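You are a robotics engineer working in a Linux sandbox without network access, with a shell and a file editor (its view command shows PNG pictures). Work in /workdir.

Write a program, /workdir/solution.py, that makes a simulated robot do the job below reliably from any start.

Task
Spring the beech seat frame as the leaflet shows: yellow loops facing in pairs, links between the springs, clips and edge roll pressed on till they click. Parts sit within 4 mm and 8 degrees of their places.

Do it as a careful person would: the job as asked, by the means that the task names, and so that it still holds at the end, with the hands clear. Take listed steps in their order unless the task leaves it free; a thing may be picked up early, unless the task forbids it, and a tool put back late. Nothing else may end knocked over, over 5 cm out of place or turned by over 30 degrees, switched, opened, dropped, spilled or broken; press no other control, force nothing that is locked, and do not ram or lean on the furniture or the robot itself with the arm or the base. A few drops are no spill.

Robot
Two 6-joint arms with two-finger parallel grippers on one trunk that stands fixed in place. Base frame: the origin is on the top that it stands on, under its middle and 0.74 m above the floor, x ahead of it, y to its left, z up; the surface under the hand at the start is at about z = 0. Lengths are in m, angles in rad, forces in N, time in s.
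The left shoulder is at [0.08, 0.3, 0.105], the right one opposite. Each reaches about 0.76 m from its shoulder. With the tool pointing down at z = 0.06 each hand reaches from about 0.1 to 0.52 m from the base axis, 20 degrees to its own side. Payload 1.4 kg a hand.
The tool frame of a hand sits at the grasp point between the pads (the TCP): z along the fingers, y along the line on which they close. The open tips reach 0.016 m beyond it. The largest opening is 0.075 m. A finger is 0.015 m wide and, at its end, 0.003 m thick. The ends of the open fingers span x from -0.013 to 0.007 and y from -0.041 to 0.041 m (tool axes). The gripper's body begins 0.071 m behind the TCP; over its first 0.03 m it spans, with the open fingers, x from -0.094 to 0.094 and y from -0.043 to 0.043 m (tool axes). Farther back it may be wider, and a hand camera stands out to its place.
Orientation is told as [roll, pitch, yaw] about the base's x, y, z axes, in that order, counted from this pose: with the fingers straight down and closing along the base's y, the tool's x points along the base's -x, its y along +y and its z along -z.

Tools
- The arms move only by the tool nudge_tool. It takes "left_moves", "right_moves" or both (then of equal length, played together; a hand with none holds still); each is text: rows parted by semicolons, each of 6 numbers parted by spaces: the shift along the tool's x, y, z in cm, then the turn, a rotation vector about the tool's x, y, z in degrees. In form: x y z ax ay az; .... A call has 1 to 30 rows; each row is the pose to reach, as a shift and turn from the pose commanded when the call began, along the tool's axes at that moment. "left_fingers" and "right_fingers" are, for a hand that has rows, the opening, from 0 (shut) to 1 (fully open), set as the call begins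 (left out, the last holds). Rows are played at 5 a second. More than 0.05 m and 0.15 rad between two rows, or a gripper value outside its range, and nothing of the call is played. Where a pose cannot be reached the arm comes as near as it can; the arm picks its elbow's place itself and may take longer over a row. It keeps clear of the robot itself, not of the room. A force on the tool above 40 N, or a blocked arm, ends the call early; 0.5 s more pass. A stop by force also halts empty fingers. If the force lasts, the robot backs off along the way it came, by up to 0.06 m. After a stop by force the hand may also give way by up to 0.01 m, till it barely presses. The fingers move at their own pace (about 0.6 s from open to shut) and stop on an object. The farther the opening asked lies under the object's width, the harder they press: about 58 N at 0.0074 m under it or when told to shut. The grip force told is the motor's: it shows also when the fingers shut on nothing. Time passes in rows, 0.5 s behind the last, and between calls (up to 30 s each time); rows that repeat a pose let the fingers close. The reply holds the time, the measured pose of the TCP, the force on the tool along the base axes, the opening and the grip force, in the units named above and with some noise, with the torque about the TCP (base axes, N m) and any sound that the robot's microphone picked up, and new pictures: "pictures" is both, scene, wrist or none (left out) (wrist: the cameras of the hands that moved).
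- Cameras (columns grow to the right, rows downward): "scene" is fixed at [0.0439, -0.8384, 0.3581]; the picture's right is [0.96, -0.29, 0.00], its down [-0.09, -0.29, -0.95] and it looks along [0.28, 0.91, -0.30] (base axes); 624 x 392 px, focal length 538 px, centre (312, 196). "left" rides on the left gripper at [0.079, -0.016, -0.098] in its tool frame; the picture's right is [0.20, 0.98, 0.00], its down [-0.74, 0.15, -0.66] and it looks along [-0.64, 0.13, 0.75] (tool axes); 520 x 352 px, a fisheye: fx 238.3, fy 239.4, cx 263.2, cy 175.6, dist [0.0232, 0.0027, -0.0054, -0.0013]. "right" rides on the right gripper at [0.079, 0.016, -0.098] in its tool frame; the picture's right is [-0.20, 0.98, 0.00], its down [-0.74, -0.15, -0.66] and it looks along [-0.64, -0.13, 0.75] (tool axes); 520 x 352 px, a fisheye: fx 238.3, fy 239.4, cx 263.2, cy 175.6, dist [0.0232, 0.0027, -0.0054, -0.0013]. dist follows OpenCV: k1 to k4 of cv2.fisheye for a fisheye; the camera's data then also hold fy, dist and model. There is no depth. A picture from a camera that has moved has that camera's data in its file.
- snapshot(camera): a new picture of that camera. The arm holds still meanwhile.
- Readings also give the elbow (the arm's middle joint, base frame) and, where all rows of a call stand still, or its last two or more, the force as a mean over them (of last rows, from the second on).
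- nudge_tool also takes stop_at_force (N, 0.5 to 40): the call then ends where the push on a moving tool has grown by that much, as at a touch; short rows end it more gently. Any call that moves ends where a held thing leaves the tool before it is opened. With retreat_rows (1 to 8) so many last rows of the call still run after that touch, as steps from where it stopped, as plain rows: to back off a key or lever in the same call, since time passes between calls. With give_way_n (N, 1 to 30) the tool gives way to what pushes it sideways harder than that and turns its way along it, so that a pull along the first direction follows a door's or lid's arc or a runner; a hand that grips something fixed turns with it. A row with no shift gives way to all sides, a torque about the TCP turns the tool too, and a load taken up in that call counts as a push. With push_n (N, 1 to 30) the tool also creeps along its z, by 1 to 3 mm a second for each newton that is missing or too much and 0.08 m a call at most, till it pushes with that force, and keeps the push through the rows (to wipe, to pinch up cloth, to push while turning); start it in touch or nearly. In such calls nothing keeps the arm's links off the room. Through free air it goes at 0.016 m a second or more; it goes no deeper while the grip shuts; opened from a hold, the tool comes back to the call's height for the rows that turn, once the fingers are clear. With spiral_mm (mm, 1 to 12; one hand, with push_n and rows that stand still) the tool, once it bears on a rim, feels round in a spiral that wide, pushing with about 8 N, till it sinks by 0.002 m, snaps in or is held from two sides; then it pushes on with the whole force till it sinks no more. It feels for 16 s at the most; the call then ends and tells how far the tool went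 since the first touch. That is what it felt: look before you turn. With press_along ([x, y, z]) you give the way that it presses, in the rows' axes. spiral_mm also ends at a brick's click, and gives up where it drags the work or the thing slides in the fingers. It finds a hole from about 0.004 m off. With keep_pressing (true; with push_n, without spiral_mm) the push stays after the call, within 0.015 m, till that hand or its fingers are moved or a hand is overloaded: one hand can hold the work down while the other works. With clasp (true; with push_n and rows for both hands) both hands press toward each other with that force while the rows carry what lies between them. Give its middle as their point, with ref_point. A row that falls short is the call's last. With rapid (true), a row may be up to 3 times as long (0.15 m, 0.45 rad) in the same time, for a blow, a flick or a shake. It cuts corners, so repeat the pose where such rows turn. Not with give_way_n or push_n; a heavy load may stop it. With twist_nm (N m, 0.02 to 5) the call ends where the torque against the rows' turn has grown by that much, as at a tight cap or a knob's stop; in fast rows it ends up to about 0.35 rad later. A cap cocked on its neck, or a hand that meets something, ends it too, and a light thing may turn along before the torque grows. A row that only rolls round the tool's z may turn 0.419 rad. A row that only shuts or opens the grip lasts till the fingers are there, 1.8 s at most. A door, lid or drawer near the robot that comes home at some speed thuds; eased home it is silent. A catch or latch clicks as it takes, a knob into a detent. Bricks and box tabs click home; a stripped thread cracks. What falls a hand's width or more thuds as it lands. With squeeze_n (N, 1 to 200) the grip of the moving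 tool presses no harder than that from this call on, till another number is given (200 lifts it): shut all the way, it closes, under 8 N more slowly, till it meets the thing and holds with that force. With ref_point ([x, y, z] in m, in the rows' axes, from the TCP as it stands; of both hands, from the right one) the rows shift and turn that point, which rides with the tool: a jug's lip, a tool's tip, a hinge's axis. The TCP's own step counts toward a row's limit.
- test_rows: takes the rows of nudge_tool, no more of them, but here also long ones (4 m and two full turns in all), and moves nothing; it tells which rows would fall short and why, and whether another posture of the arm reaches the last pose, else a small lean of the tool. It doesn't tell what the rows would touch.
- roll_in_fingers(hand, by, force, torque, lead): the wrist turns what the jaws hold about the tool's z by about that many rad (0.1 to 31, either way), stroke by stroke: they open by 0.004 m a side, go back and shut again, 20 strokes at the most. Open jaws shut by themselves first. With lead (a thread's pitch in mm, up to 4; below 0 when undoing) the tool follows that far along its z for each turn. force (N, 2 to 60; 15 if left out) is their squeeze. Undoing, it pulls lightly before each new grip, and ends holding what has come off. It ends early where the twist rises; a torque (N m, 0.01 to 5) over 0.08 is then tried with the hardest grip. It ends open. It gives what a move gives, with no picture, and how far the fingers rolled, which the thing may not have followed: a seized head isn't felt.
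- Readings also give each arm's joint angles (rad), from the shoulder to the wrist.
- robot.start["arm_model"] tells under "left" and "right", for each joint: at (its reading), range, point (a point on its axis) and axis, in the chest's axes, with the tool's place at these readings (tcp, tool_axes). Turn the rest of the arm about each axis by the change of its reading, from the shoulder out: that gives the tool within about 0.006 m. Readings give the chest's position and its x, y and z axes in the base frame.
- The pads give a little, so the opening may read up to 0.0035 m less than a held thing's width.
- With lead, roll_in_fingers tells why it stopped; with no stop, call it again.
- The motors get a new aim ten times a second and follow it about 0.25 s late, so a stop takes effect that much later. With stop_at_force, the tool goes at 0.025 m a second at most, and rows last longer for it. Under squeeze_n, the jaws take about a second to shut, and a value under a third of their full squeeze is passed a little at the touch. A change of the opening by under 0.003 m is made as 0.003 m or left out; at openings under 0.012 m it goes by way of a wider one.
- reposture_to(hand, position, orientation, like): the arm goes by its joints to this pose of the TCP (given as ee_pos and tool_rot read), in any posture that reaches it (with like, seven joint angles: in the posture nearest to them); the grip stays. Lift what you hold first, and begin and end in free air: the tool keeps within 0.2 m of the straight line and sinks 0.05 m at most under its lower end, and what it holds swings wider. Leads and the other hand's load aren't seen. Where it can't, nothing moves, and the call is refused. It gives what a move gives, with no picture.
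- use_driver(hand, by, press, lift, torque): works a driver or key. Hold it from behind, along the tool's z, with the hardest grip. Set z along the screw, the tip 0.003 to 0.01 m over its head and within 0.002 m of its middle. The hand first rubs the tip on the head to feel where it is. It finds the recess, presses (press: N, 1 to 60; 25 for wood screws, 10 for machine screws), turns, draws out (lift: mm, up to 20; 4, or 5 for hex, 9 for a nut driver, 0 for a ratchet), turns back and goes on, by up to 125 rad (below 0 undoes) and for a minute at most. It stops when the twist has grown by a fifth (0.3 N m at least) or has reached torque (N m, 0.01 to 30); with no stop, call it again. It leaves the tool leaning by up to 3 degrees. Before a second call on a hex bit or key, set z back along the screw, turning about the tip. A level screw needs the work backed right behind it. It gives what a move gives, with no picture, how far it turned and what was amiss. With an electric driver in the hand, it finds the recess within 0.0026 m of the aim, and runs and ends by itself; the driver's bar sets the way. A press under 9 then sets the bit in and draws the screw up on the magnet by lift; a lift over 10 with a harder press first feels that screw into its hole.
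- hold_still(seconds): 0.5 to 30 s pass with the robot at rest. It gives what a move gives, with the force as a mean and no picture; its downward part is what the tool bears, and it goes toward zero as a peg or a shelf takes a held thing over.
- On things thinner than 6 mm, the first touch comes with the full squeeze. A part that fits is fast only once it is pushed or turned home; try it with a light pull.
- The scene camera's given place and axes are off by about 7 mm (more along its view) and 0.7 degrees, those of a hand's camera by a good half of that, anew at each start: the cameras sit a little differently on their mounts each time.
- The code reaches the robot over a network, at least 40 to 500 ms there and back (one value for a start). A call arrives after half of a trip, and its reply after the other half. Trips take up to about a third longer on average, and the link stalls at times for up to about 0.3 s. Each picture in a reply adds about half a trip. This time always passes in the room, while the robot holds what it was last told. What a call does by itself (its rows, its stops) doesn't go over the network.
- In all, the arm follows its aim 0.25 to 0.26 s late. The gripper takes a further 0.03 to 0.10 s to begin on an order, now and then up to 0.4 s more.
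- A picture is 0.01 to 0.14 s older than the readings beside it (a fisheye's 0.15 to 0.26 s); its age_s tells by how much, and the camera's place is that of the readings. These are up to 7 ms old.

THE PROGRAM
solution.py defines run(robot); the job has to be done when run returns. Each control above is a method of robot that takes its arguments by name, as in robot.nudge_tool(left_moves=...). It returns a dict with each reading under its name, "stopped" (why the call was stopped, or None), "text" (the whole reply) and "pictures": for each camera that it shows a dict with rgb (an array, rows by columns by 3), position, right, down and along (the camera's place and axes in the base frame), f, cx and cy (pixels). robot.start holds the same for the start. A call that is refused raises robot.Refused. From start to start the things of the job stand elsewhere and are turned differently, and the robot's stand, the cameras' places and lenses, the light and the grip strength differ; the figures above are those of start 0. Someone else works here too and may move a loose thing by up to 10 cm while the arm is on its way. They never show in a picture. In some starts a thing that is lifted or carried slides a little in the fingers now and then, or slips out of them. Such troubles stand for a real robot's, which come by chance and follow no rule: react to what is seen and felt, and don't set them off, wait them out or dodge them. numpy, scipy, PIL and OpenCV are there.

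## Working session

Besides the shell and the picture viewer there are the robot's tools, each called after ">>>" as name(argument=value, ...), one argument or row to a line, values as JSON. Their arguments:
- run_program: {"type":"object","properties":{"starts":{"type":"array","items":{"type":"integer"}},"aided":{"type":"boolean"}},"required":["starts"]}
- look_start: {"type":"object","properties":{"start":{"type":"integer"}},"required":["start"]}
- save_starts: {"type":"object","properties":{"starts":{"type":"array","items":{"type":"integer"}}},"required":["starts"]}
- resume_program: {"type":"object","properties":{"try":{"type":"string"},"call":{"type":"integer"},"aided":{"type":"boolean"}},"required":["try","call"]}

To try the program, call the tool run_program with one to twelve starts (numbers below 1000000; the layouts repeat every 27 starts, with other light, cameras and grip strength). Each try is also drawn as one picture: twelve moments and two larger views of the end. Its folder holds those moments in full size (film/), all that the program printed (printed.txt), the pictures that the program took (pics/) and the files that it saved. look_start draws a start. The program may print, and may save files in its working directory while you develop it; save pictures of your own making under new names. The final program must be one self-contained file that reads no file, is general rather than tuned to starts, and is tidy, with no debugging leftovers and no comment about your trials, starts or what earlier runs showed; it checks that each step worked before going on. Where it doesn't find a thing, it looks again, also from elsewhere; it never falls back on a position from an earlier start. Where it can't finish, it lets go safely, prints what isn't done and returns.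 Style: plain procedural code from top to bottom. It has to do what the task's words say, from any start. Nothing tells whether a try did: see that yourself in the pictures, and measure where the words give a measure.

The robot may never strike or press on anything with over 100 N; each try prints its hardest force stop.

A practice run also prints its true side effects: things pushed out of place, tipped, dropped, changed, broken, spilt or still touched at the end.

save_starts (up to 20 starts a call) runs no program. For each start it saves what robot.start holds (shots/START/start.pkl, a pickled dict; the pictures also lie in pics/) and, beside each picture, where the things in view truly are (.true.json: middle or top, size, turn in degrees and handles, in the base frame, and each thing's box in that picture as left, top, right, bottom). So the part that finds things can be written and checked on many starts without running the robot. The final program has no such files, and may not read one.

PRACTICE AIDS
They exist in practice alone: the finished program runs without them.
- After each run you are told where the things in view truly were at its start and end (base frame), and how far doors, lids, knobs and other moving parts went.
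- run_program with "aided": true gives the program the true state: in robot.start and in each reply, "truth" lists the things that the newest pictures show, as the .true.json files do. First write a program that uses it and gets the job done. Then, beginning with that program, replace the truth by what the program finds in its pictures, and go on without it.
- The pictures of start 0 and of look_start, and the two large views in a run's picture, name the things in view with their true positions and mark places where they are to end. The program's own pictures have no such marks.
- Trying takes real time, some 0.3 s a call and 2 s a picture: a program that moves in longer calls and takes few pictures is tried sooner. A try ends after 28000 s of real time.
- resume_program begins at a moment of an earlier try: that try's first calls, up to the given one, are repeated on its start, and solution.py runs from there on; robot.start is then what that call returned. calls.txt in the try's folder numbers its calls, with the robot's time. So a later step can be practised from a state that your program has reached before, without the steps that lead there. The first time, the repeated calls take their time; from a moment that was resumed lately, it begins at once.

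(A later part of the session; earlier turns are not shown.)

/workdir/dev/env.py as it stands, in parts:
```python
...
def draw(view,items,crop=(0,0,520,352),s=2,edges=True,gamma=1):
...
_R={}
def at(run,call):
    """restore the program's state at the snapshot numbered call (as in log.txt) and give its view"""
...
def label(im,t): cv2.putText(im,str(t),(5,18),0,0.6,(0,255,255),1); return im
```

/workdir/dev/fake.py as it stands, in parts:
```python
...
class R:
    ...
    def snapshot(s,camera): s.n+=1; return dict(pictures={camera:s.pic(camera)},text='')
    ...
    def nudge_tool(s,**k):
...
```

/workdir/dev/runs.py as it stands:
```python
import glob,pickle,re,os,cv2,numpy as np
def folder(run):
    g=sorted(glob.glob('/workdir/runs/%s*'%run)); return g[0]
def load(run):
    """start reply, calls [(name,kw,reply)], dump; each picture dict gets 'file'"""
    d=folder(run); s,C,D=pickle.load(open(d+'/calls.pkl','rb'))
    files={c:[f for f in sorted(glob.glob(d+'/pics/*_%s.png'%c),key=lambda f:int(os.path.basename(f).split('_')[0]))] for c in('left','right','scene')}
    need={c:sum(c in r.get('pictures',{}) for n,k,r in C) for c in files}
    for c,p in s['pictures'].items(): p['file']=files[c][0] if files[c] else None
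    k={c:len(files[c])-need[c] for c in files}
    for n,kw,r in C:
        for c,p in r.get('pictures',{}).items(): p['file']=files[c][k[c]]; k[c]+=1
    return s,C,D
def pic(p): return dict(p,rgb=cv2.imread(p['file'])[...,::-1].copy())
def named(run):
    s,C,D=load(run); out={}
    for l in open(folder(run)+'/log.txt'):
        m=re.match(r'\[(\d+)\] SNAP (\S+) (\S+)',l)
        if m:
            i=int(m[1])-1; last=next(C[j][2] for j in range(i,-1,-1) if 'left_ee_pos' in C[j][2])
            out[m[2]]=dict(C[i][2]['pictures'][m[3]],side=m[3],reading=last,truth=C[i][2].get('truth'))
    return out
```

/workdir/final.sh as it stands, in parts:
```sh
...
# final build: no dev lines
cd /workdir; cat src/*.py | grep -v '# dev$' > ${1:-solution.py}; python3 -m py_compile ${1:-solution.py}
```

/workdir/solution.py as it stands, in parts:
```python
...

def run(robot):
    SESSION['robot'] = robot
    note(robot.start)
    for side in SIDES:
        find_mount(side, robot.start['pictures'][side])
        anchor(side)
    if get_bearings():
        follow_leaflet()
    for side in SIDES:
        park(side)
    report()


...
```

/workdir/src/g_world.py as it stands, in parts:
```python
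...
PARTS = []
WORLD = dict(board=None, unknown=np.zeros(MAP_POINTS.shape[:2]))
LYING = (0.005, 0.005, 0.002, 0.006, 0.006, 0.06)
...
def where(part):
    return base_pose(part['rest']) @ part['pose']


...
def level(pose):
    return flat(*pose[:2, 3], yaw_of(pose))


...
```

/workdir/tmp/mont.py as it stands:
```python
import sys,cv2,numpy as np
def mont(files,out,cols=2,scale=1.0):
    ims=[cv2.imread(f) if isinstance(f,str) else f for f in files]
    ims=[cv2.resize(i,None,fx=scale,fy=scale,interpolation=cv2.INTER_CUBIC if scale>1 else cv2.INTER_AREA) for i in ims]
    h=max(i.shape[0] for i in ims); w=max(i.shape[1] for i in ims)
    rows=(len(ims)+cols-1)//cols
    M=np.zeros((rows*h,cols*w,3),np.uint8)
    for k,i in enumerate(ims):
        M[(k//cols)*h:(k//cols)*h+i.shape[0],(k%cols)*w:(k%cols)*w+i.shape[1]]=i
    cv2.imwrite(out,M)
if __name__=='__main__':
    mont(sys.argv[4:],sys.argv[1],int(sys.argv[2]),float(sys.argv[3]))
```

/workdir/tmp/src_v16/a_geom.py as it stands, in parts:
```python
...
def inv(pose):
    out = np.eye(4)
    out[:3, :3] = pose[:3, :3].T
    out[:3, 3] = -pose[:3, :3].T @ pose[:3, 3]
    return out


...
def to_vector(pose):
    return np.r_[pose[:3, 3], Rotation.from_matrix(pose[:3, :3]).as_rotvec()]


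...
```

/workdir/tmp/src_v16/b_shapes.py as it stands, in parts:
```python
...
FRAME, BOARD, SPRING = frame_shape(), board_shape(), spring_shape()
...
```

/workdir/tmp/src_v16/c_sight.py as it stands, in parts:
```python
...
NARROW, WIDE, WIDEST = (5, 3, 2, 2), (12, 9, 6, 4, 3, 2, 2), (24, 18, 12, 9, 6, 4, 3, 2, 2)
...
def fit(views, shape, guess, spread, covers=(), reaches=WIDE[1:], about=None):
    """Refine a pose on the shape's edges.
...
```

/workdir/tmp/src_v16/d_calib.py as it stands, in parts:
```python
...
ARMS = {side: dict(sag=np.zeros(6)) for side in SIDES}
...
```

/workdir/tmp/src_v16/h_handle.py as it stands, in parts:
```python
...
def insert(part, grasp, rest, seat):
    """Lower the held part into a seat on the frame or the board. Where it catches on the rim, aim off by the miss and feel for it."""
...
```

```bash
cd /workdir; cat src/d_calib.py src/f_move.py
```

```text
# ---------------------------------------------------------------- where the hands truly are

# One Kalman filter holds, for each arm, six joint offsets and the errors of its base and its tool,
# and then the frame's x, y and yaw.
ARM_ERRORS = {'left': slice(0, 18), 'right': slice(18, 36)}
ARM_SPREAD = [0.04] * 6 + [0.012] * 3 + [0.02] * 3 + [0.001] * 3 + [0.005] * 3
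BELIEF = dict(mean=np.zeros(39), covariance=np.diag(np.square(ARM_SPREAD * 2 + [1.0] * 3)))
ARMS = {side: dict(sag=np.zeros(6)) for side in SIDES}


def arm_errors(side, mean):
    errors = mean[ARM_ERRORS[side]]
    return errors[:6], shift(*BASE[side]) @ from_vector(errors[6:12]) @ shift(*-BASE[side]), from_vector(errors[12:])


def true_tool(side, q, mean=None):
    """Pose of the TCP at these joint readings."""
    offsets, base, tool = arm_errors(side, BELIEF['mean'] if mean is None else mean)
    return base @ forward(side, q + offsets) @ tool


def joints_for(side, tools):
    """Joint readings at which the TCP truly has these poses."""
    offsets, base, tool = arm_errors(side, BELIEF['mean'])
    return inverse(side, inv(base) @ tools @ inv(tool)) - offsets


def joint_range(side):
    """The readings between which the joints can move."""
    offsets = BELIEF['mean'][ARM_ERRORS[side]][:6]
    return JOINT_LOW + np.maximum(-offsets - 0.035, 0), JOINT_HIGH - np.maximum(offsets - 0.035, 0)


def margin(side, tools):
    """How far the arm stays from its joint stops and from a stretched elbow at these poses (rad)."""
    q, (low, high) = joints_for(side, tools), joint_range(side)
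    return np.minimum(np.minimum(q - low, high - q).min(-1), q[..., 2] - ELBOW_BEND - 0.2)


def frame_pose():
    return flat(*BELIEF['mean'][-3:])


def doubt_frame(metres, radians):
    BELIEF['covariance'][-3:, -3:] += np.diag(np.square([metres, metres, radians]))


def doubt_arm(side):
    BELIEF['covariance'][ARM_ERRORS[side], ARM_ERRORS[side]] += np.diag(np.square(ARM_SPREAD)) * 0.01


def aim(view):
    """Give a view its camera's pose by the present belief."""
    view['tool'] = true_tool(view['side'], view['q'])
    view['camera'] = view['tool'] @ ARMS[view['side']]['mount']
    return view


def learn(view, found):
    """Update the belief from a fit of the frame about the camera; False where it doesn't agree."""
    side, seen = view['side'], inv(view['camera']) @ found['pose']
    noise = found['covariance'] + np.diag(np.square([0.0005] * 3 + [0.002] * 3))
    prior, covariance = BELIEF['mean'], BELIEF['covariance']
    mean = prior
    for _ in range(3):
        misses = np.array([to_vector(seen @ inv(flat(*m[-3:])) @ true_tool(side, view['q'], m) @ ARMS[side]['mount'])
                           for m in np.r_[[mean], mean + 1e-5 * np.eye(39)]])
        slopes = (misses[1:] - misses[0]).T / 1e-5
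        surprise, weights = slopes @ (mean - prior) - misses[0], np.linalg.inv(slopes @ covariance @ slopes.T + noise)
        gain = covariance @ slopes.T @ weights
        mean = prior + gain @ surprise
    log('learn', side, 'chi %.1f' % (surprise @ weights @ surprise), 'share %.2f' % found['share'], found['seen'])  # dev
    if surprise @ weights @ surprise > 45:
        return False
    BELIEF.update(mean=mean, covariance=covariance - gain @ slopes @ covariance)
    return True


# ---------------------------------------------------------------- moving

SESSION = dict(clicks=0)
SHAKE = np.array([5, 13, -10, 8, 8, 7]) * 1e-3  # how far friction holds each joint behind its aim
FADE = (2, 1.7, 1.4, 1.2, 1, 0.8, 0.6, 0)
STIFFNESS = np.array([80, 80, 80, 10, 10, 10])
CARRY = 0.125


def read_pose(reply, side):
    pose = shift(*reply[side + '_ee_pos'])
    pose[:3, :3] = Rotation.from_euler('xyz', reply[side + '_tool_rot']).as_matrix()
    return pose @ TOOL_DOWN


def listen(reply):
    """Keep count of the parts that have been heard to snap in and not to pop out again."""
    sounds = str(reply.get('heard', ''))
    SESSION['clicks'] += sounds.count('snap') - sounds.count('pop')
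    return reply


def note(reply):
    SESSION['reply'] = listen(reply)
    for side, arm in ARMS.items():
        arm.update(q=inverse(side, read_pose(reply, side)), width=reply[side + '_grip_width'])
    return reply


def tool_now(side):
    return true_tool(side, ARMS[side]['q'])


def anchor(side):
    """Order the present posture outright, so that the arm's aim is known again."""
    pose = forward(side, ARMS[side]['q']) @ TOOL_DOWN
    try:
        reply = SESSION['robot'].reposture_to(hand=side, position=list(pose[:3, 3]), like=SESSION['reply'][side + '_joint angles'],
                                              orientation=list(Rotation.from_matrix(pose[:3, :3]).as_euler('xyz')))
    except SESSION['robot'].Refused:
        return
    ARMS[side].update(command=ARMS[side]['q'], adrift=False)
    note(reply)


def rows_needed(poses, step):
    steps = np.array([to_vector(inv(a) @ b) for a, b in zip(poses, poses[1:])])
    return max(1, int(np.ceil(len(steps) * max(length(steps[:, :3]).max(), length(steps[:, 3:]).max() / 3) / step)))


def play(side, commands, opening=None, **options):
    """Send joint aims as rows; False where the robot cut the move short."""
    arm, rows = ARMS[side], []
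    for before, after in zip([arm['command'], *commands], commands):
        count = rows_needed([forward(side, q) for q in np.linspace(before, after, 3)], 0.047)
        rows += list(np.linspace(before, after, count + 1)[1:])
    if opening is not None:
        options[side + '_fingers'] = opening / 0.075
    for part in np.array_split(rows, (len(rows) + 29) // 30):
        start = inv(forward(side, arm['command']))
        moves = [to_vector(start @ forward(side, q)) * np.repeat([100, 180 / np.pi], 3) for q in part]
        options[side + '_moves'] = '; '.join(' '.join(f'{number:.4f}' for number in move) for move in moves)
        try:
            reply = note(SESSION['robot'].nudge_tool(**options))
        except SESSION['robot'].Refused:
            return False
        arm['command'] = part[-1]
        if reply['stopped'] or 'out of reach' in reply['text']:
            arm.update(command=arm['q'], adrift=True)
            return False
    return True


def follow(side, path, shaken, fade=FADE, **options):
    """Run through postures. The aims of the last ones swing to and fro, and then ever less, which frees the joints from friction."""
    sizes = np.r_[np.zeros(len(path) - shaken), np.full(shaken, 2), fade]
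    swings = np.outer(sizes * (-1.0) ** np.arange(len(sizes), 0, -1), SHAKE)
    aims = np.array([*path, *[path[-1]] * len(fade)]) - ARMS[side]['sag'] + swings
    return play(side, np.clip(aims, JOINT_LOW, JOINT_HIGH), **options)


def straight(side, start, goal, step):
    """Postures along a straight line."""
    change, count = to_vector(inv(start) @ goal), rows_needed([start, goal], step)
    return list(joints_for(side, np.array([start @ from_vector(change * (k + 1) / count) for k in range(count)])))


def slide(side, *goals, step=0.004, **options):
    """Move the tool exactly along straight lines."""
    path = [q for start, goal in zip([tool_now(side), *goals], goals) for q in straight(side, start, goal, step)]
    return follow(side, path, len(path), **options)


def lift(side, height=HOVER):
    return slide(side, shift(z=height) @ tool_now(side), step=0.007, fade=(0,))


def learn_sag(side, goal):
    """Take part of the miss at a pose in free air for the arm's sag."""
    ARMS[side]['sag'] = np.clip(ARMS[side]['sag'] + 0.35 * (ARMS[side]['q'] - joints_for(side, goal)), -0.008, 0.008)


def to_polar(side, pose):
    """Heading, radius and height about the arm's base, then the tool's roll, pitch and yaw from that heading."""
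    x, y = pose[:2, 3] - BASE[side][:2]
    roll, pitch, yaw = Rotation.from_matrix((pose @ TOOL_DOWN)[:3, :3]).as_euler('xyz')
    return np.array([np.arctan2(y, x), np.hypot(x, y), pose[2, 3], roll, pitch, wrap(yaw - np.arctan2(y, x))])


def from_polar(side, polar):
    heading, radius, height, roll, pitch, yaw = polar
    return flat(*BASE[side][:2], heading) @ flat(radius, 0, yaw, height) @ turn(1, pitch) @ turn(0, roll) @ TOOL_DOWN


def posture_near(side, polar, bend):
    """Joint readings for a polar pose, drawn in as far as it takes to keep the elbow bent."""
    for less in np.arange(0, 0.3, 0.005):
        q = joints_for(side, from_polar(side, polar - less * np.eye(6)[1]))
        if q[2] > ELBOW_BEND + bend:
            break
    low, high = joint_range(side)
    return np.clip(q, low + 0.03, high - 0.03)


def swing(side, ends, height, radii):
    """Postures between two polar poses, leg by leg: rise, draw in, swing round, reach out and come down."""
    high = [np.r_[end[:2], max(end[2], height), end[3:]] for end in ends]
    drawn = [np.r_[end[0], np.clip(end[1], *radii), end[2:]] for end in high] * int(length((ends[0] - ends[1])[[0, 5]]) > 0.15)
    corners = [(polar, 0.22) for polar in (ends[0], high[0], high[1], ends[1])]
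    corners[2:2] = [(polar, 0.6) for polar in drawn]
    legs = []
    for before, after in zip(corners, corners[1:]):
        count = rows_needed([from_polar(side, polar) for polar in np.linspace(before[0], after[0], 5)], 0.04 if legs else 0.025)
        steps = [np.linspace(*pair, count + 1)[1:] for pair in zip(before, after)]
        legs.append([posture_near(side, polar, bend) for polar, bend in zip(*steps)])
    return legs


def clearest_swing(side, goal):
    """The plainest way to a pose on which the hand and its load keep clear of everything."""
    held = held_by(side)
    heights = np.maximum(heights_without(held), WORLD['unknown'])
    points = np.r_[HAND, finger_points(0.05), apply(held['pose'], footprint(held['shape'], 0.012)) if held else HAND]
    ends, ways = [to_polar(side, tool_now(side)), to_polar(side, goal)], []
    for height in (CARRY, CARRY + 0.06, CARRY + 0.13):
        for radii in ((0.22, 0.33), (0.4, 0.46), (0.18, 0.2)):
            legs = swing(side, ends, height, radii)
            room = clearance(heights, np.array([true_tool(side, q) for leg in legs[1:-1] for q in leg]), points)
            ways.append((np.sum(ramp(room, 0.025, -0.03) - 3 * np.minimum(room, 0)) + 0.2 * len(ways), legs))
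            if room.min() > 0.025:
                log('swing', len(ways)) if len(ways) > 1 else None  # dev
                return legs
    log('swing tight', np.round([way[0] for way in ways], 1))  # dev
    return min(ways, key=lambda way: way[0])[1]


def travel(side, goal, exact=False, **options):
    """Go to a pose over the top of everything; False where the robot cut the move short."""
    legs = clearest_swing(side, goal)
    if ARMS[side]['adrift']:
        if not follow(side, legs.pop(0), 0, (0,)):
            return False
        anchor(side)
    return follow(side, [q for leg in legs for q in leg], 0, FADE if exact else (0,), **options)


def set_fingers(side, opening):
    """Move the fingers while the arm's aim stays as it is."""
    command = ARMS[side]['command']
    if not play(side, [command] * 5, opening) and not SESSION['reply']['stopped']:
        ARMS[side]['command'] = command


def park(side):
    if to_polar(side, tool_now(side))[0] * MIRROR[side] > -0.8:
        travel(side, from_polar(side, (-MIRROR[side], 0.22, 0.16, 0, 0, 0)))


def take_turn(side):
    """Get the other arm out of this one's way."""
    park(opposite(side))


def pushing(side, q, point):
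    """How far the joints' aims must lead for the hand to push down on a point with one newton."""
    wrench = np.r_[-UP, np.cross(point - true_tool(side, q)[:3, 3], -UP)]
    return jacobian(side, q).T @ wrench / STIFFNESS


def look(side):
    picture, arm = listen(SESSION['robot'].snapshot(camera=side))['pictures'][side], ARMS[side]
    arm['q'] = inverse(side, camera_pose(picture) @ inv(arm['nominal']))
    view = aim(dict(make_view(picture, None), side=side, q=arm['q']))
    view['blind'] = blind_spot(view, view['tool'], arm['width'])
    return view
```

```bash
cd /workdir; cat > tmp/h8.py <<'EOF'
exec(open('/workdir/dev/env.py').read())
log=lambda *a:None
run=sys.argv[1]; ims=[]
for c in map(int,sys.argv[2:]):
    v=at(run,c); items=[(p['shape'],where(p)) for p in PARTS if p['rest']=='table']+[(BOARD,WORLD['board'])]
    print(c,v['call'],to_vector(WORLD['board']).round(4)*1e3,ARMS[v['side']]['width'])
    ims.append(label(draw(v,items,crop=(110,50,410,290),s=2),c))
mont(ims,'tmp/m.png',2,1)
EOF
python3 tmp/h8.py 056_start229 331 337 416 508; cat src/e_plan.py; grep -n "^32[89]\|^33[0-7]\|^41[4-8]\|^50[6-9]" runs/056_start229/calls.txt | cut -c1-220
```

```text
331 331 [ 340.7 -264.3    0.     0.     0.   -90.1] 0.032
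337 337 [ 340.7 -264.3    0.     0.     0.   -90.1] 0.0367
416 416 [ 340.7 -264.3    0.     0.     0.   -90.1] 0.032
508 508 [ 340.7 -264.3    0.     0.     0.   -90.1] 0.0325


# ---------------------------------------------------------------- choosing arm and grasp

HOVER, TIGHT, NEVER = 0.035, 0.008, 100.0
HAND = np.r_[border(0.096, 0.045, -0.068), border(0.104, 0.045, -0.1), border(0.04, 0.077, -0.06) - (0.032, 0, 0)]
TRUNK = [ring(0, 0, 0.6, 0.06)] + [piece + BASE[side] * (1, 1, 0) for side in SIDES for piece in
                                   (box(-0.04, 0.04, -0.102, 0.102, 0, 0.055), ring(0, 0, 0.17, 0.056), ring(0, 0, 0.6, 0.045))]


def opening_for(width, spare=0.014):
    return min(width + spare, 0.075)


def finger_points(width):
    """Points on the outer edges of both fingers."""
    levels = np.array([0.0158, 0.012, 0.006, 0, -0.01, -0.018, -0.025, -0.033, -0.04, -0.05])
    front, _, outer, back, heel = (np.interp(-levels, -FINGER[:, 0], column) for column in FINGER.T[1:])
    return np.concatenate([np.c_[x, side * (width / 2 + y), levels] for side in (-1, 1) for x, y in ((front, outer), (back, heel))])


def grasps_of(shape):
    """The ways to hold a part: the tool's pose on it, the width held, and a penalty."""
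    grasps, own = [], relief([(shape, shift(0.4))])
    for place, width, penalty in shape['grips']:
        for half in (0, np.pi):
            for lean in np.radians(np.arange(-40, 46, 5)):
                tool = place @ turn(2, half) @ turn(1, -lean) @ TOOL_DOWN @ shift(0.001, 0, -0.009)
                tool[2, 3] += shape['tips'] - apply(tool, finger_points(width))[:, 2].min()
                if (clearance(own, shift(0.4) @ tool, HAND) > -0.005
                        and clearance(own, shift(0.4) @ tool, finger_points(opening_for(width) + 0.004)) > 0):
                    grasps.append(dict(tool=tool, width=width, penalty=penalty + (lean / 0.6) ** 2))
    return grasps


def to_cells(points):
    return (points[..., :2] - MAP_CORNER) / CELL


def solids(shape):
    return shape['pieces'] if 'pieces' in shape else [shape['line'][k:k + 5] + WIRE * UP for k in range(0, 196, 4)]


def footprint(shape, spare):
    """Points that cover the underside of a shape and a little more."""
    corners = np.concatenate(solids(shape))
    size, lowest = np.abs(corners[:, :2]).max(0) + spare, corners[:, 2].min()
    return np.concatenate([border(*size * scale, lowest, 60) for scale in (1, 0.6, 0.2)])


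def relief(placed):
    """Height map of these shapes at their poses and of the robot's trunk."""
    heights = np.zeros(MAP_POINTS.shape[:2], np.float32)
    pieces = [apply(pose, corners) for shape, pose in placed for corners in solids(shape)]
    for corners in sorted(pieces + TRUNK, key=lambda corners: corners[:, 2].max()):
        cv2.fillConvexPoly(heights, cv2.convexHull(np.round(to_cells(corners)).astype(np.int32)), corners[:, 2].max())
    return cv2.dilate(heights, np.ones((3, 3), np.uint8))


def height_under(heights, points):
    cells = np.clip(np.round(to_cells(points)).astype(int), 0, np.array(heights.shape[::-1]) - 1)
    return heights[cells[..., 1], cells[..., 0]]


def clearance(heights, poses, points):
    """For each pose, the least height of its points over a map."""
    points = points @ poses[..., :3, :3].swapaxes(-1, -2) + poses[..., None, :3, 3]
    return (points[..., 2] - height_under(heights, points)).min(-1)


def effort(poses, grasps, heights):
    """How awkward each grasp is at each of a part's poses, as an array by arm, pose and grasp."""
    costs = np.zeros((2, len(poses), len(grasps)))
    for k, grasp in enumerate(grasps):
        tools = np.array(poses) @ grasp['tool']
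        hand = np.r_[HAND, finger_points(opening_for(grasp['width']))]
        body, fingers = clearance(heights, tools, HAND), clearance(heights, tools, finger_points(opening_for(grasp['width'], TIGHT)))
        costs[:, :, k] = (grasp['penalty'] + NEVER * (np.minimum(body, fingers) < 0.001) + ramp(body, 0.012, 0)
                          + 4 * (clearance(heights, tools, hand) < 0.001)
                          + 3 * ramp(clearance(WORLD['unknown'], tools, hand), 0, -0.03))
        for arm, side in enumerate(SIDES):
            spare = np.minimum(margin(side, tools), margin(side, shift(z=HOVER) @ tools) + 0.03)
            costs[arm, :, k] += NEVER * (spare < 0.07) + ramp(spare, 0.3, 0.07)
    return costs


def cramped(pose):
    """How near a place is to the robot's mast and columns, from 0 to 1."""
    return ramp(length(pose[:2, 3] - [(0, 0), BASE['left'][:2], BASE['right'][:2]]).min(), 0.23, 0.15)


def alike(shape, pose):
    """The poses in which a part looks the same."""
    return [pose @ turn(2, yaw) for yaw in np.arange(0, 6, shape['period'])]


def free_places(shape, heights, lie=shift()):
    """Poses on the bare table where a part could be set down in a given attitude."""
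    poses = np.array([flat(*place) for place in RANDOM.uniform((0.1, -0.7, -np.pi), (0.55, 0.7, np.pi), (4000, 3))])
    poses = poses[clearance(np.maximum(heights, WORLD['unknown']), poses, footprint(shape, 0.02) * (1, 1, 0)) >= 0][:400]
    return poses @ shift(z=max(0, -apply(lie, np.concatenate(solids(shape)))[:, 2].min())) @ lie
328:328 918.0 s nudge_tool
329:329 918.3 s snapshot
330:330 924.0 s nudge_tool
331:331 924.4 s snapshot
332:332 928.8 s nudge_tool
333:333 930.9 s nudge_tool
334:334 932.9 s nudge_tool
335:335 935.4 s nudge_tool
336:336 943.1 s nudge_tool
337:337 943.4 s snapshot
414:414 1207.9 s nudge_tool
415:415 1212.7 s nudge_tool
416:416 1213.0 s snapshot
417:417 1217.2 s nudge_tool
418:418 1219.5 s nudge_tool
506:506 1528.8 s nudge_tool
507:507 1533.3 s nudge_tool
508:508 1533.7 s snapshot
509:509 1537.9 s nudge_tool
```

View /workdir/tmp/m.png

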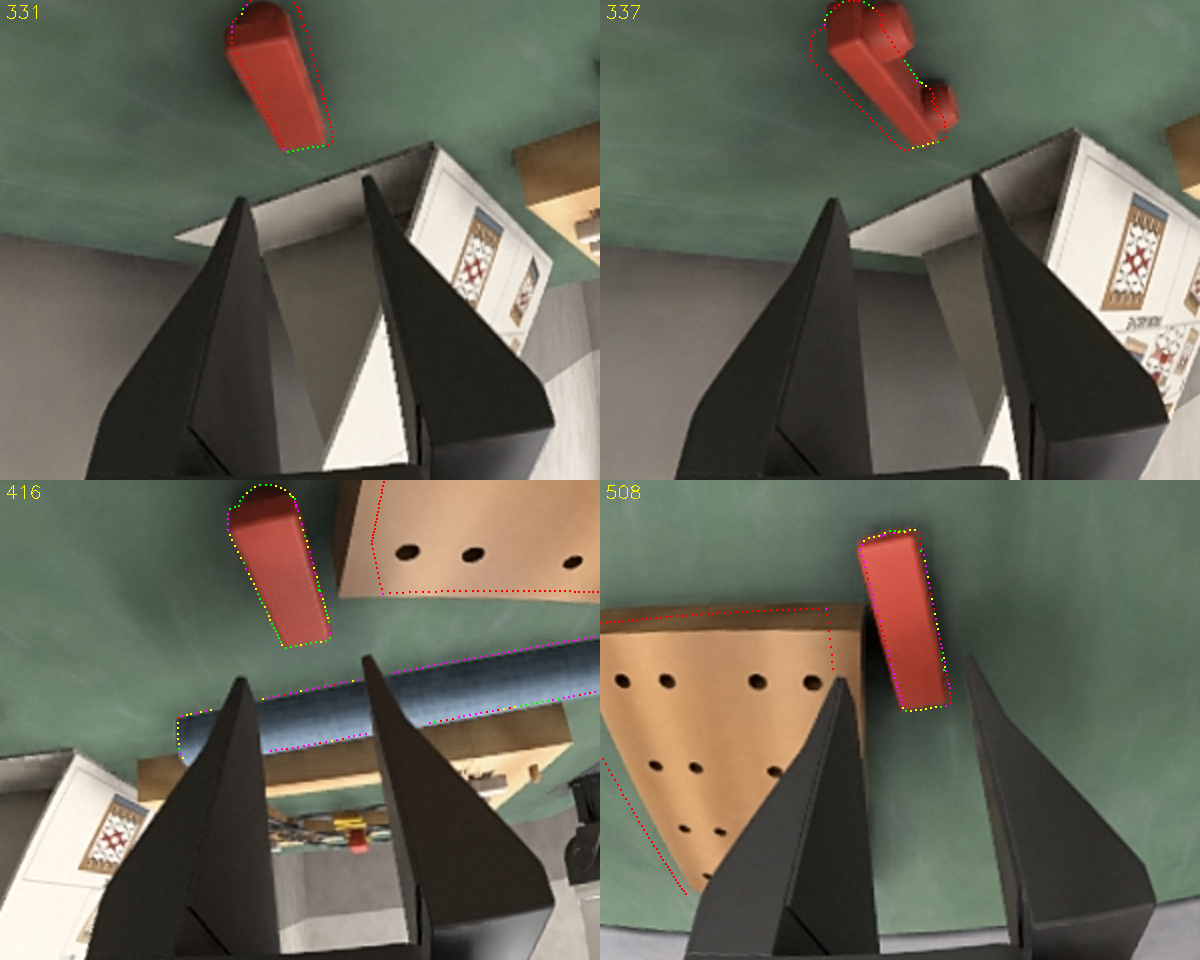

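```bash
cd /workdir; grep -n "board" runs/056_start229/log.txt | cut -c1-100 | tail -12; sed -n '263,286p' runs/056_start229/log.txt | cut -c1-150;  python3 - <<'EOF'
exec(open('/workdir/dev/env.py').read())
log=lambda *a:None
run='056_start229'; v=at(run,300); s,C,D=_R[run]
for c in [x[0] for x in D['views'] if 280<x[0]<430]:
    v=at(run,c); B=WORLD['board']
    f=max((fit([v], BOARD, B, LYING, (), r, level(B)) for r in (WIDE[1:], WIDEST)), key=worth)
    if f['expected']>40: print(c,v['side'],round(f['share'],2),f['seen'],(to_vector(inv(B)@f['pose'])*1e3).round(1))
EOF
```

```text
31:[37]   found board [ 0.338 -0.267 -0.092]
103:[118] FIND board
106:[122] track board 0.92 536 1
116:[124] track board 0.84 601 3
146:[160] track board 0.94 704 1
171:[192] track board 0.93 532 1
196:[224] track board 0.93 543 1
220:[256] track board 0.83 280 2
234:[274] track board 0.94 407 4
248:[291] track board 0.99 331 1
264:[309] track board 0.97 233 1
[305] ===== clip right cost 0.4 True width 0.016 lean 15 at [-0.  0.] [ 0.363 -0.335 -0.086] [ 0.093  -0.1103] 
[309] track board 0.97 233 1
[309] relocate 1.0 54 [ 0.2 -0.  -0.1 -0.1  3.6 -3.5]
[311] GRIP clip right off [ 0.9  0.2 -0.2  1.1  2.7 -0.5] width 0.015
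[314] learn right chi 0.5 share 0.98 390
[314] held (0.72, 26, [-0.2, 0.2, 0.1, -0.7, 4.1, 1.0])
[314] ALIGN depth -32.8 [-0.2  1.5 46.8  3.4  1.  -0.7] [0. 0.]
[316] learn right chi 0.7 share 0.98 433
[316] held (0.59, 22, [-0.4, 0.3, 0.1, -0.3, 3.2, 0.8]) (0.71, 25, [2.7, 0.1, 0.9, 0.4, -187.5, 0.1])
[316] ALIGN depth -1.2 [  1.9   0.6  15.2  12.5 -14.2   1.5] [0. 0.]
[318] learn right chi 0.4 share 0.98 418
[318] held (0.77, 23, [-0.4, 0.2, 0.3, -0.5, 10.9, 0.7])
[318] ALIGN depth 7.3 [-0.9  0.7  6.7  5.4  5.7  2.9] [-1.1 -0.5]
[320] TEXT ['heard: snap'] None
[320] PRESS 22 [-1.1, -2.25, 19.73] z 51.4
[320] RSS ['243476', '152956']
[321] EASED [0.7, 1.2, 2.0] z 52.9
[327]   sure link [ 0.572 -0.259 -1.832] 5 0.76 1.0
[327]   sure link [ 0.433 -0.183  1.701] 4 0.71 0.71
[327]   sure link [ 0.482 -0.313  1.57 ] 6 0.46 1.0
[329]   sure link [ 0.572 -0.26   1.291] 2 0.94 0.94
[329]   sure link [ 0.607 -0.129 -2.036] 3 0.91 1.0
[329]   sure link [ 0.433 -0.182 -1.468] 1 0.89 0.89
[329]   sure link [ 0.482 -0.317  1.572] 4 0.71 0.98
291 right 0.99 234 [ 1.  -0.3 -0.   9.8  9.8  3.2]
296 right 1.0 51 [ 0.8 -1.2  0.4 -1.1 -1.3 -4.4]
298 right 0.98 41 [ 0.2 -1.   0.8 -1.  -1.8 -5.3]
300 right 0.98 43 [ 0.3 -0.8  0.6 -0.6 -1.3 -6.7]
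309 right 0.95 158 [-0.2 -0.5  0.6 12.5  4.3 -5.3]
314 right 0.99 73 [ 0.7 -0.9  0.2 -0.5 -0.4  0.3]
316 right 0.97 63 [ 0.4 -0.5 -0.  -0.4 -0.1  0.3]
318 right 0.98 65 [ 0.6 -0.3  0.3 -0.2 -0.2 -0.7]
327 right 1.0 174 [ 0.5  0.1 -0.9  7.2  2.   1.5]
329 right 0.85 68 [-0.1 -0.8  0.7  0.6  0.4 -4.1]
340 right 1.0 178 [ 10.1   4.4  -0.9   5.7   2.3 -44.6]
342 right 0.99 97 [  8.4   4.9  -1.   -0.3   0.4 -49.5]
344 right 0.99 177 [  9.6   4.5  -1.2   6.5   2.1 -44.3]
346 right 0.99 97 [  8.3   4.5  -1.1  -0.2   0.6 -49.4]
348 right 0.99 176 [  9.7   4.8  -1.1   6.9   1.5 -45.5]
350 right 0.99 94 [  8.4   4.5  -1.   -0.3   0.7 -50.6]
352 right 1.0 177 [  9.7   4.3  -1.4   7.    2.9 -44.6]
354 right 0.99 94 [  8.2   4.3  -0.9  -0.3   0.7 -51.3]
356 right 0.99 176 [  9.9   4.1  -1.    6.    2.6 -45.2]
358 right 0.99 95 [  8.5   4.6  -0.7  -0.2   0.6 -51.1]
360 right 0.99 176 [  9.9   4.1  -1.1   6.4   2.4 -45.5]
362 right 0.99 95 [  8.7   5.   -1.   -0.3   0.3 -49.4]
364 right 0.99 175 [  9.5   4.8  -1.2   6.6   1.6 -43.2]
366 right 1.0 95 [  8.7   4.4  -0.7  -0.2   0.5 -50.7]
368 right 0.99 175 [  9.7   4.5  -1.2   6.7   1.1 -44. ]
370 right 1.0 96 [  8.7   4.4  -0.9  -0.3   0.4 -49.9]
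372 right 0.99 175 [  9.8   4.1  -1.    6.7   2.  -44.9]
374 right 1.0 96 [  8.7   4.5  -0.7  -0.2   0.5 -49.7]
376 right 1.0 176 [  9.8   4.1  -1.2   6.    2.2 -45.5]
378 right 1.0 98 [  9.    4.3  -0.8  -0.3   0.1 -49.3]
380 right 0.99 136 [  9.3   4.1  -0.8   1.7   1.1 -50.8]
383 right 0.85 99 [ 12.4   3.5   0.6   6.6   5.4 -34.5]
399 left 1.0 45 [  8.9   2.3   1.3   1.1   1.3 -33.9]
416 right 1.0 141 [  9.3   4.2   0.1   5.    7.3 -44.8]
421 right 1.0 138 [  9.7   4.6  -0.5   1.3   3.7 -42.4]
```

```bash
cd /workdir; cat tmp/z2.py; python3 - <<'EOF'
import sys; sys.path.insert(0,'dev')
import runs
s,C,D=runs.load('056_start229')
for i in range(327,341):
    c=C[i-1]; r=c[2]
    print(i,c[0],{k:(v if not isinstance(v,str) else len(v.split(';'))) for k,v in c[1].items()},r.get('right_ee_pos'),r.get('right_tool_rot'),r.get('right_force'),r.get('heard'),r.get('stopped'),r.get('right_elbow'))
EOF
```

```text
exec(open('/workdir/dev/env.py').read())
# z2.py run call_from call_to x y: commanded TCP path near a place
log=lambda *a:None
run=sys.argv[1]; lo,hi=map(int,sys.argv[2:4]); xy=np.array(list(map(float,sys.argv[4:6])))
s,C,D=runs.load(run); at(run,hi)
for i in range(lo,hi+1):
    n,kw,r=C[i-1]
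    if n!='nudge_tool': print(i,n); continue
    side='left' if 'left_moves' in kw else 'right'
    rows=[from_vector(np.array(list(map(float,x.split())))/np.repeat([100,180/np.pi],3)) for x in kw[side+'_moves'].split(';')]
    end=read_pose(r,side); start=end@inv(rows[-1])
    T=[true_tool(side,inverse(side,start@x)) for x in rows]
    pts=np.r_[finger_points(0.03),HAND]
    out=[]
    for t in T:
        p=apply(t,pts); d=length(p[:,:2]-xy); near=d<0.05
        out.append('%d'%(p[near,2].min()*1e3) if near.any() else '.')
    print(i,side,T[0][:3,3].round(3),T[-1][:3,3].round(3),' '.join(out),r.get('heard',''),r[side+'_grip_width'])
327 snapshot {'camera': 1} None None None None None None
328 nudge_tool {'right_fingers': 1.0, 'right_moves': 30} [0.4535, -0.2416, 0.1224] [-0.017, 0.005, 1.023] [-2.6, -0.7, -2.0] None None [0.2322, -0.259, 0.317]
329 snapshot {'camera': 1} None None None None None None
330 nudge_tool {'right_fingers': np.float64(0.4266666666666667), 'right_moves': 16} [0.5863, -0.1531, 0.0566] [0.087, -0.541, 1.002] [8.2, 1.0, 2.3] None None [0.3109, -0.2522, 0.2249]
331 snapshot {'camera': 1} None None None None None None
332 nudge_tool {'right_moves': 16} [0.5911, -0.1519, 0.0201] [0.089, -0.543, 1.014] [-0.9, -0.9, 0.4] None None [0.3089, -0.2521, 0.2282]
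333 nudge_tool {'right_fingers': 0.0, 'right_moves': 5} [0.5916, -0.1516, 0.0204] [0.089, -0.543, 1.014] [-0.8, -0.7, 0.2] None None [0.3101, -0.252, 0.2272]
334 nudge_tool {'right_fingers': np.float64(0.4266666666666667), 'right_moves': 5} [0.5915, -0.1517, 0.0203] [0.089, -0.543, 1.014] [-0.4, -0.5, 0.0] None None [0.3089, -0.252, 0.227]
335 nudge_tool {'right_moves': 6} [0.5881, -0.1526, 0.0553] [0.087, -0.541, 1.012] [6.2, 0.7, -0.4] None None [0.3171, -0.2501, 0.2121]
336 nudge_tool {'right_fingers': np.float64(0.49333333333333335), 'right_moves': 29} [0.5893, -0.1503, 0.0549] [0.074, -0.536, 0.825] [-2.2, -0.7, -1.1] None None [0.2931, -0.2511, 0.2539]
337 snapshot {'camera': 1} None None None None None None
338 nudge_tool {'right_fingers': 1.0, 'right_moves': 18} [0.3466, -0.1946, 0.1224] [-0.021, -0.171, 0.026] [-5.4, -3.3, -2.5] None None [0.113, -0.2809, 0.3663]
339 nudge_tool {'right_fingers': 1.0, 'right_moves': 17} [0.4296, -0.1438, 0.1231] [0.004, -0.021, -0.51] [-4.7, -1.1, -2.7] None None [0.2289, -0.2429, 0.317]
340 snapshot {'camera': 1} None None None None None None
```

```bash
cd /workdir; python3 - <<'EOF'
exec(open('/workdir/dev/env.py').read())
log=lambda *a:None
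run='056_start229'; ims=[]
for c in (327,340,329,342):
    v=at(run,c); items=[(p['shape'],where(p)) for p in PARTS if p['rest']=='table']+[(BOARD,WORLD['board'])]
    ims.append(label(draw(v,items,s=1.25) if 0 else cv2.resize(draw(v,items,s=2),None,fx=.62,fy=.62,interpolation=cv2.INTER_AREA),c))
mont(ims,'tmp/m.png',2,1)
EOF
```

```text
(no output)
```

View /workdir/tmp/m.png

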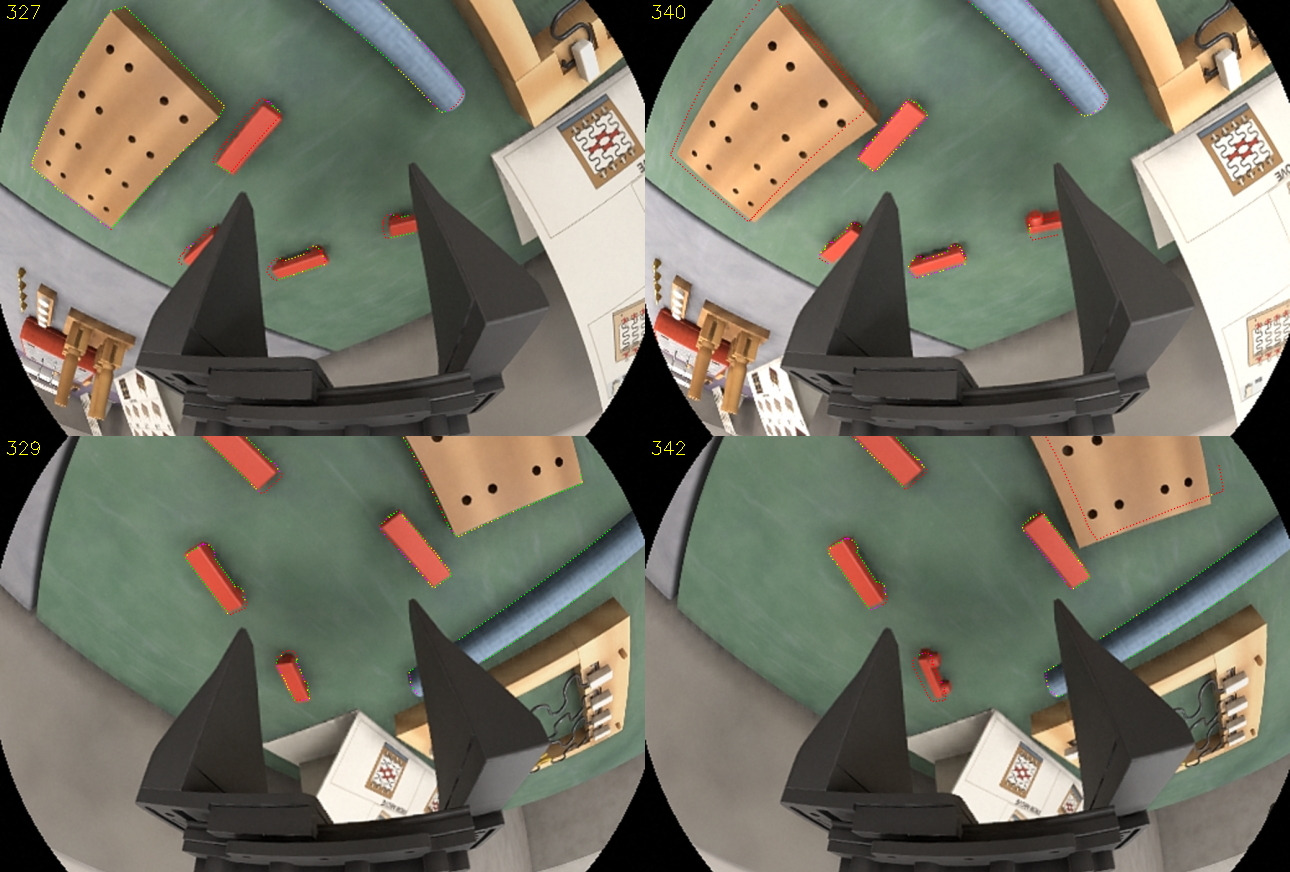

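```bash
cd /workdir; python3 - <<'EOF'
import sys; sys.path.insert(0,'dev')
import runs
s,C,D=runs.load('056_start229')
calls=[(c[0],{k:(v if isinstance(v,str) else float(v)) for k,v in c[1].items()}) for c in C[329:339]]
open('solution.py','w').write('CALLS='+repr(calls)+'''
def run(robot):
    for n,(name,kw) in enumerate(CALLS,330):
        if name=='nudge_tool':
            r=robot.nudge_tool(pictures='both',**kw)
            print(n,r['time'],r['right_grip_width'],r['right_force'],r.get('heard'),[(t['name'],t.get('middle') or t.get('centre'),t.get('turn') or t.get('yaw')) for t in r.get('truth',[]) if 'link' in t['name']])
        else: robot.snapshot(**kw)
''')
EOF
```

```text
(no output)
```

>>> resume_program(
  try="056_start229",
  call=329,
  aided=true,
)

```text
start 229: the program ran to its end; ended at 952 s after 10 calls; force stops 0; side effects: none; picture: runs/057_start229/film.png
truly, at the start (base frame, m): beech seat frame middle [0.39, 0.144, 0.022], turned -87.0 degrees; zigzag spring middle [0.243, 0.443, 0.01], turned -11.0 degrees; zigzag spring middle [0.347, 0.491, 0.01], turned 5.0 degrees; zigzag spring middle [0.425, 0.509, 0.01], turned 1.0 degrees; zigzag spring middle [0.51, 0.475, 0.01], turned -5.0 degrees; spring link middle [0.413, -0.193, 0.01], turned -86.0 degrees; spring link middle [0.551, -0.275, 0.01], turned -107.0 degrees; spring link middle [0.591, -0.144, 0.01], turned -117.0 degrees; spring link middle [0.459, -0.329, 0.01], turned 88.0 degrees; spring clip middle [0.3, -0.201, 0.019], turned -97.0 degrees; spring clip middle [0.294, -0.246, 0.019], turned -97.0 degrees; spring clip middle [0.289, -0.292, 0.019], turned -97.0 degrees; spring clip middle [0.283, -0.338, 0.019], turned -97.0 degrees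; spring clip middle [0.356, -0.207, 0.019], turned -97.0 degrees; spring clip middle [0.35, -0.253, 0.019], turned -97.0 degrees; spring clip middle [0.345, -0.299, 0.019], turned -97.0 degrees
truly, at the end (base frame, m): beech seat frame middle [0.39, 0.144, 0.022], turned -87.0 degrees; zigzag spring middle [0.394, 0.238, 0.038], turned -86.0 degrees; zigzag spring middle [0.402, 0.114, 0.038], turned -86.0 degrees; zigzag spring middle [0.399, 0.175, 0.038], turned 93.0 degrees; zigzag spring middle [0.406, 0.051, 0.038], turned 94.0 degrees; spring link middle [0.413, -0.193, 0.01], turned -86.0 degrees; spring link middle [0.551, -0.275, 0.01], turned -107.0 degrees; spring link middle [0.589, -0.143, 0.01], turned -118.0 degrees; spring link middle [0.459, -0.329, 0.01], turned 88.0 degrees; spring clip middle [0.512, 0.12, 0.031], turned -86.0 degrees; spring clip middle [0.508, 0.182, 0.031], turned -86.0 degrees; spring clip middle [0.292, 0.107, 0.031], turned -87.0 degrees; spring clip middle [0.504, 0.244, 0.031], turned -86.0 degrees; spring clip middle [0.516, 0.059, 0.031], turned -86.0 degrees; spring clip middle [0.288, 0.169, 0.031], turned -87.0 degrees; spring clip middle [0.296, 0.045, 0.031], turned -86.0 degrees
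330 922.5 0.032 [3.2, 0.6, 0.9] None [('spring link', [0.413, -0.193, 0.01], -86.0), ('spring link', [0.551, -0.275, 0.01], -107.0), ('spring link', [0.591, -0.144, 0.01], -117.0), ('spring link', [0.459, -0.329, 0.01], 88.0)]
332 927.4 0.032 [-2.4, -0.3, -0.8] None [('spring link', [0.413, -0.193, 0.01], -86.0), ('spring link', [0.551, -0.275, 0.01], -107.0), ('spring link', [0.585, -0.141, 0.01], -123.0), ('spring link', [0.459, -0.329, 0.01], 88.0)]
333 929.8 0.0168 [-0.7, -0.6, 0.2] None [('spring link', [0.413, -0.193, 0.01], -86.0), ('spring link', [0.551, -0.275, 0.01], -107.0), ('spring link', [0.589, -0.143, 0.01], -118.0), ('spring link', [0.459, -0.329, 0.01], 88.0)]
334 932.2 0.0318 [0.3, 0.4, -0.2] None [('spring link', [0.413, -0.193, 0.01], -86.0), ('spring link', [0.551, -0.275, 0.01], -107.0), ('spring link', [0.589, -0.143, 0.01], -118.0), ('spring link', [0.459, -0.329, 0.01], 88.0)]
335 934.6 0.0318 [-4.6, -1.5, -0.8] None [('spring link', [0.413, -0.193, 0.01], -86.0), ('spring link', [0.551, -0.275, 0.01], -107.0), ('spring link', [0.589, -0.143, 0.01], -118.0), ('spring link', [0.459, -0.329, 0.01], 88.0)]
336 941.6 0.0367 [-3.5, -0.8, -1.5] None [('spring link', [0.413, -0.193, 0.01], -86.0), ('spring link', [0.551, -0.275, 0.01], -107.0), ('spring link', [0.589, -0.143, 0.01], -118.0), ('spring link', [0.459, -0.329, 0.01], 88.0)]
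338 946.9 0.0747 [-6.5, -2.2, -4.8] None [('spring link', [0.413, -0.193, 0.01], -86.0), ('spring link', [0.551, -0.275, 0.01], -107.0), ('spring link', [0.589, -0.143, 0.01], -118.0), ('spring link', [0.459, -0.329, 0.01], 88.0)]
339 951.5 0.0747 [0.6, 0.0, 0.0] None [('spring link', [0.413, -0.193, 0.01], -86.0), ('spring link', [0.551, -0.275, 0.01], -107.0), ('spring link', [0.589, -0.143, 0.01], -118.0), ('spring link', [0.459, -0.329, 0.01], 88.0)]
```

```bash
cd /workdir; ls runs/057_start229/pics | grep png | tr '\n' ' '; python3 - <<'EOF'
import cv2,glob,numpy as np
fs=sorted(glob.glob('/workdir/runs/057_start229/pics/*_scene.png'))
ims=[cv2.imread(f) for f in fs]
out=[]
for f,im in zip(fs,ims):
    c=im[120:392,200:624].copy(); cv2.putText(c,f[-13:-10],(5,18),0,.6,(0,255,255),1); out.append(c)
out=out[-9:]
while len(out)%3: out.append(out[-1]*0)
cv2.imwrite('/workdir/tmp/m.png',np.vstack([np.hstack(out[i:i+3]) for i in range(0,len(out),3)]))
EOF
```

```text
380_right.png 381_right.png 381_scene.png 382_right.png 383_right.png 383_scene.png 384_right.png 384_scene.png 385_right.png 385_scene.png 386_right.png 386_scene.png 387_right.png 387_scene.png 388_right.png 389_right.png 389_scene.png 390_right.png 390_scene.png 
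```

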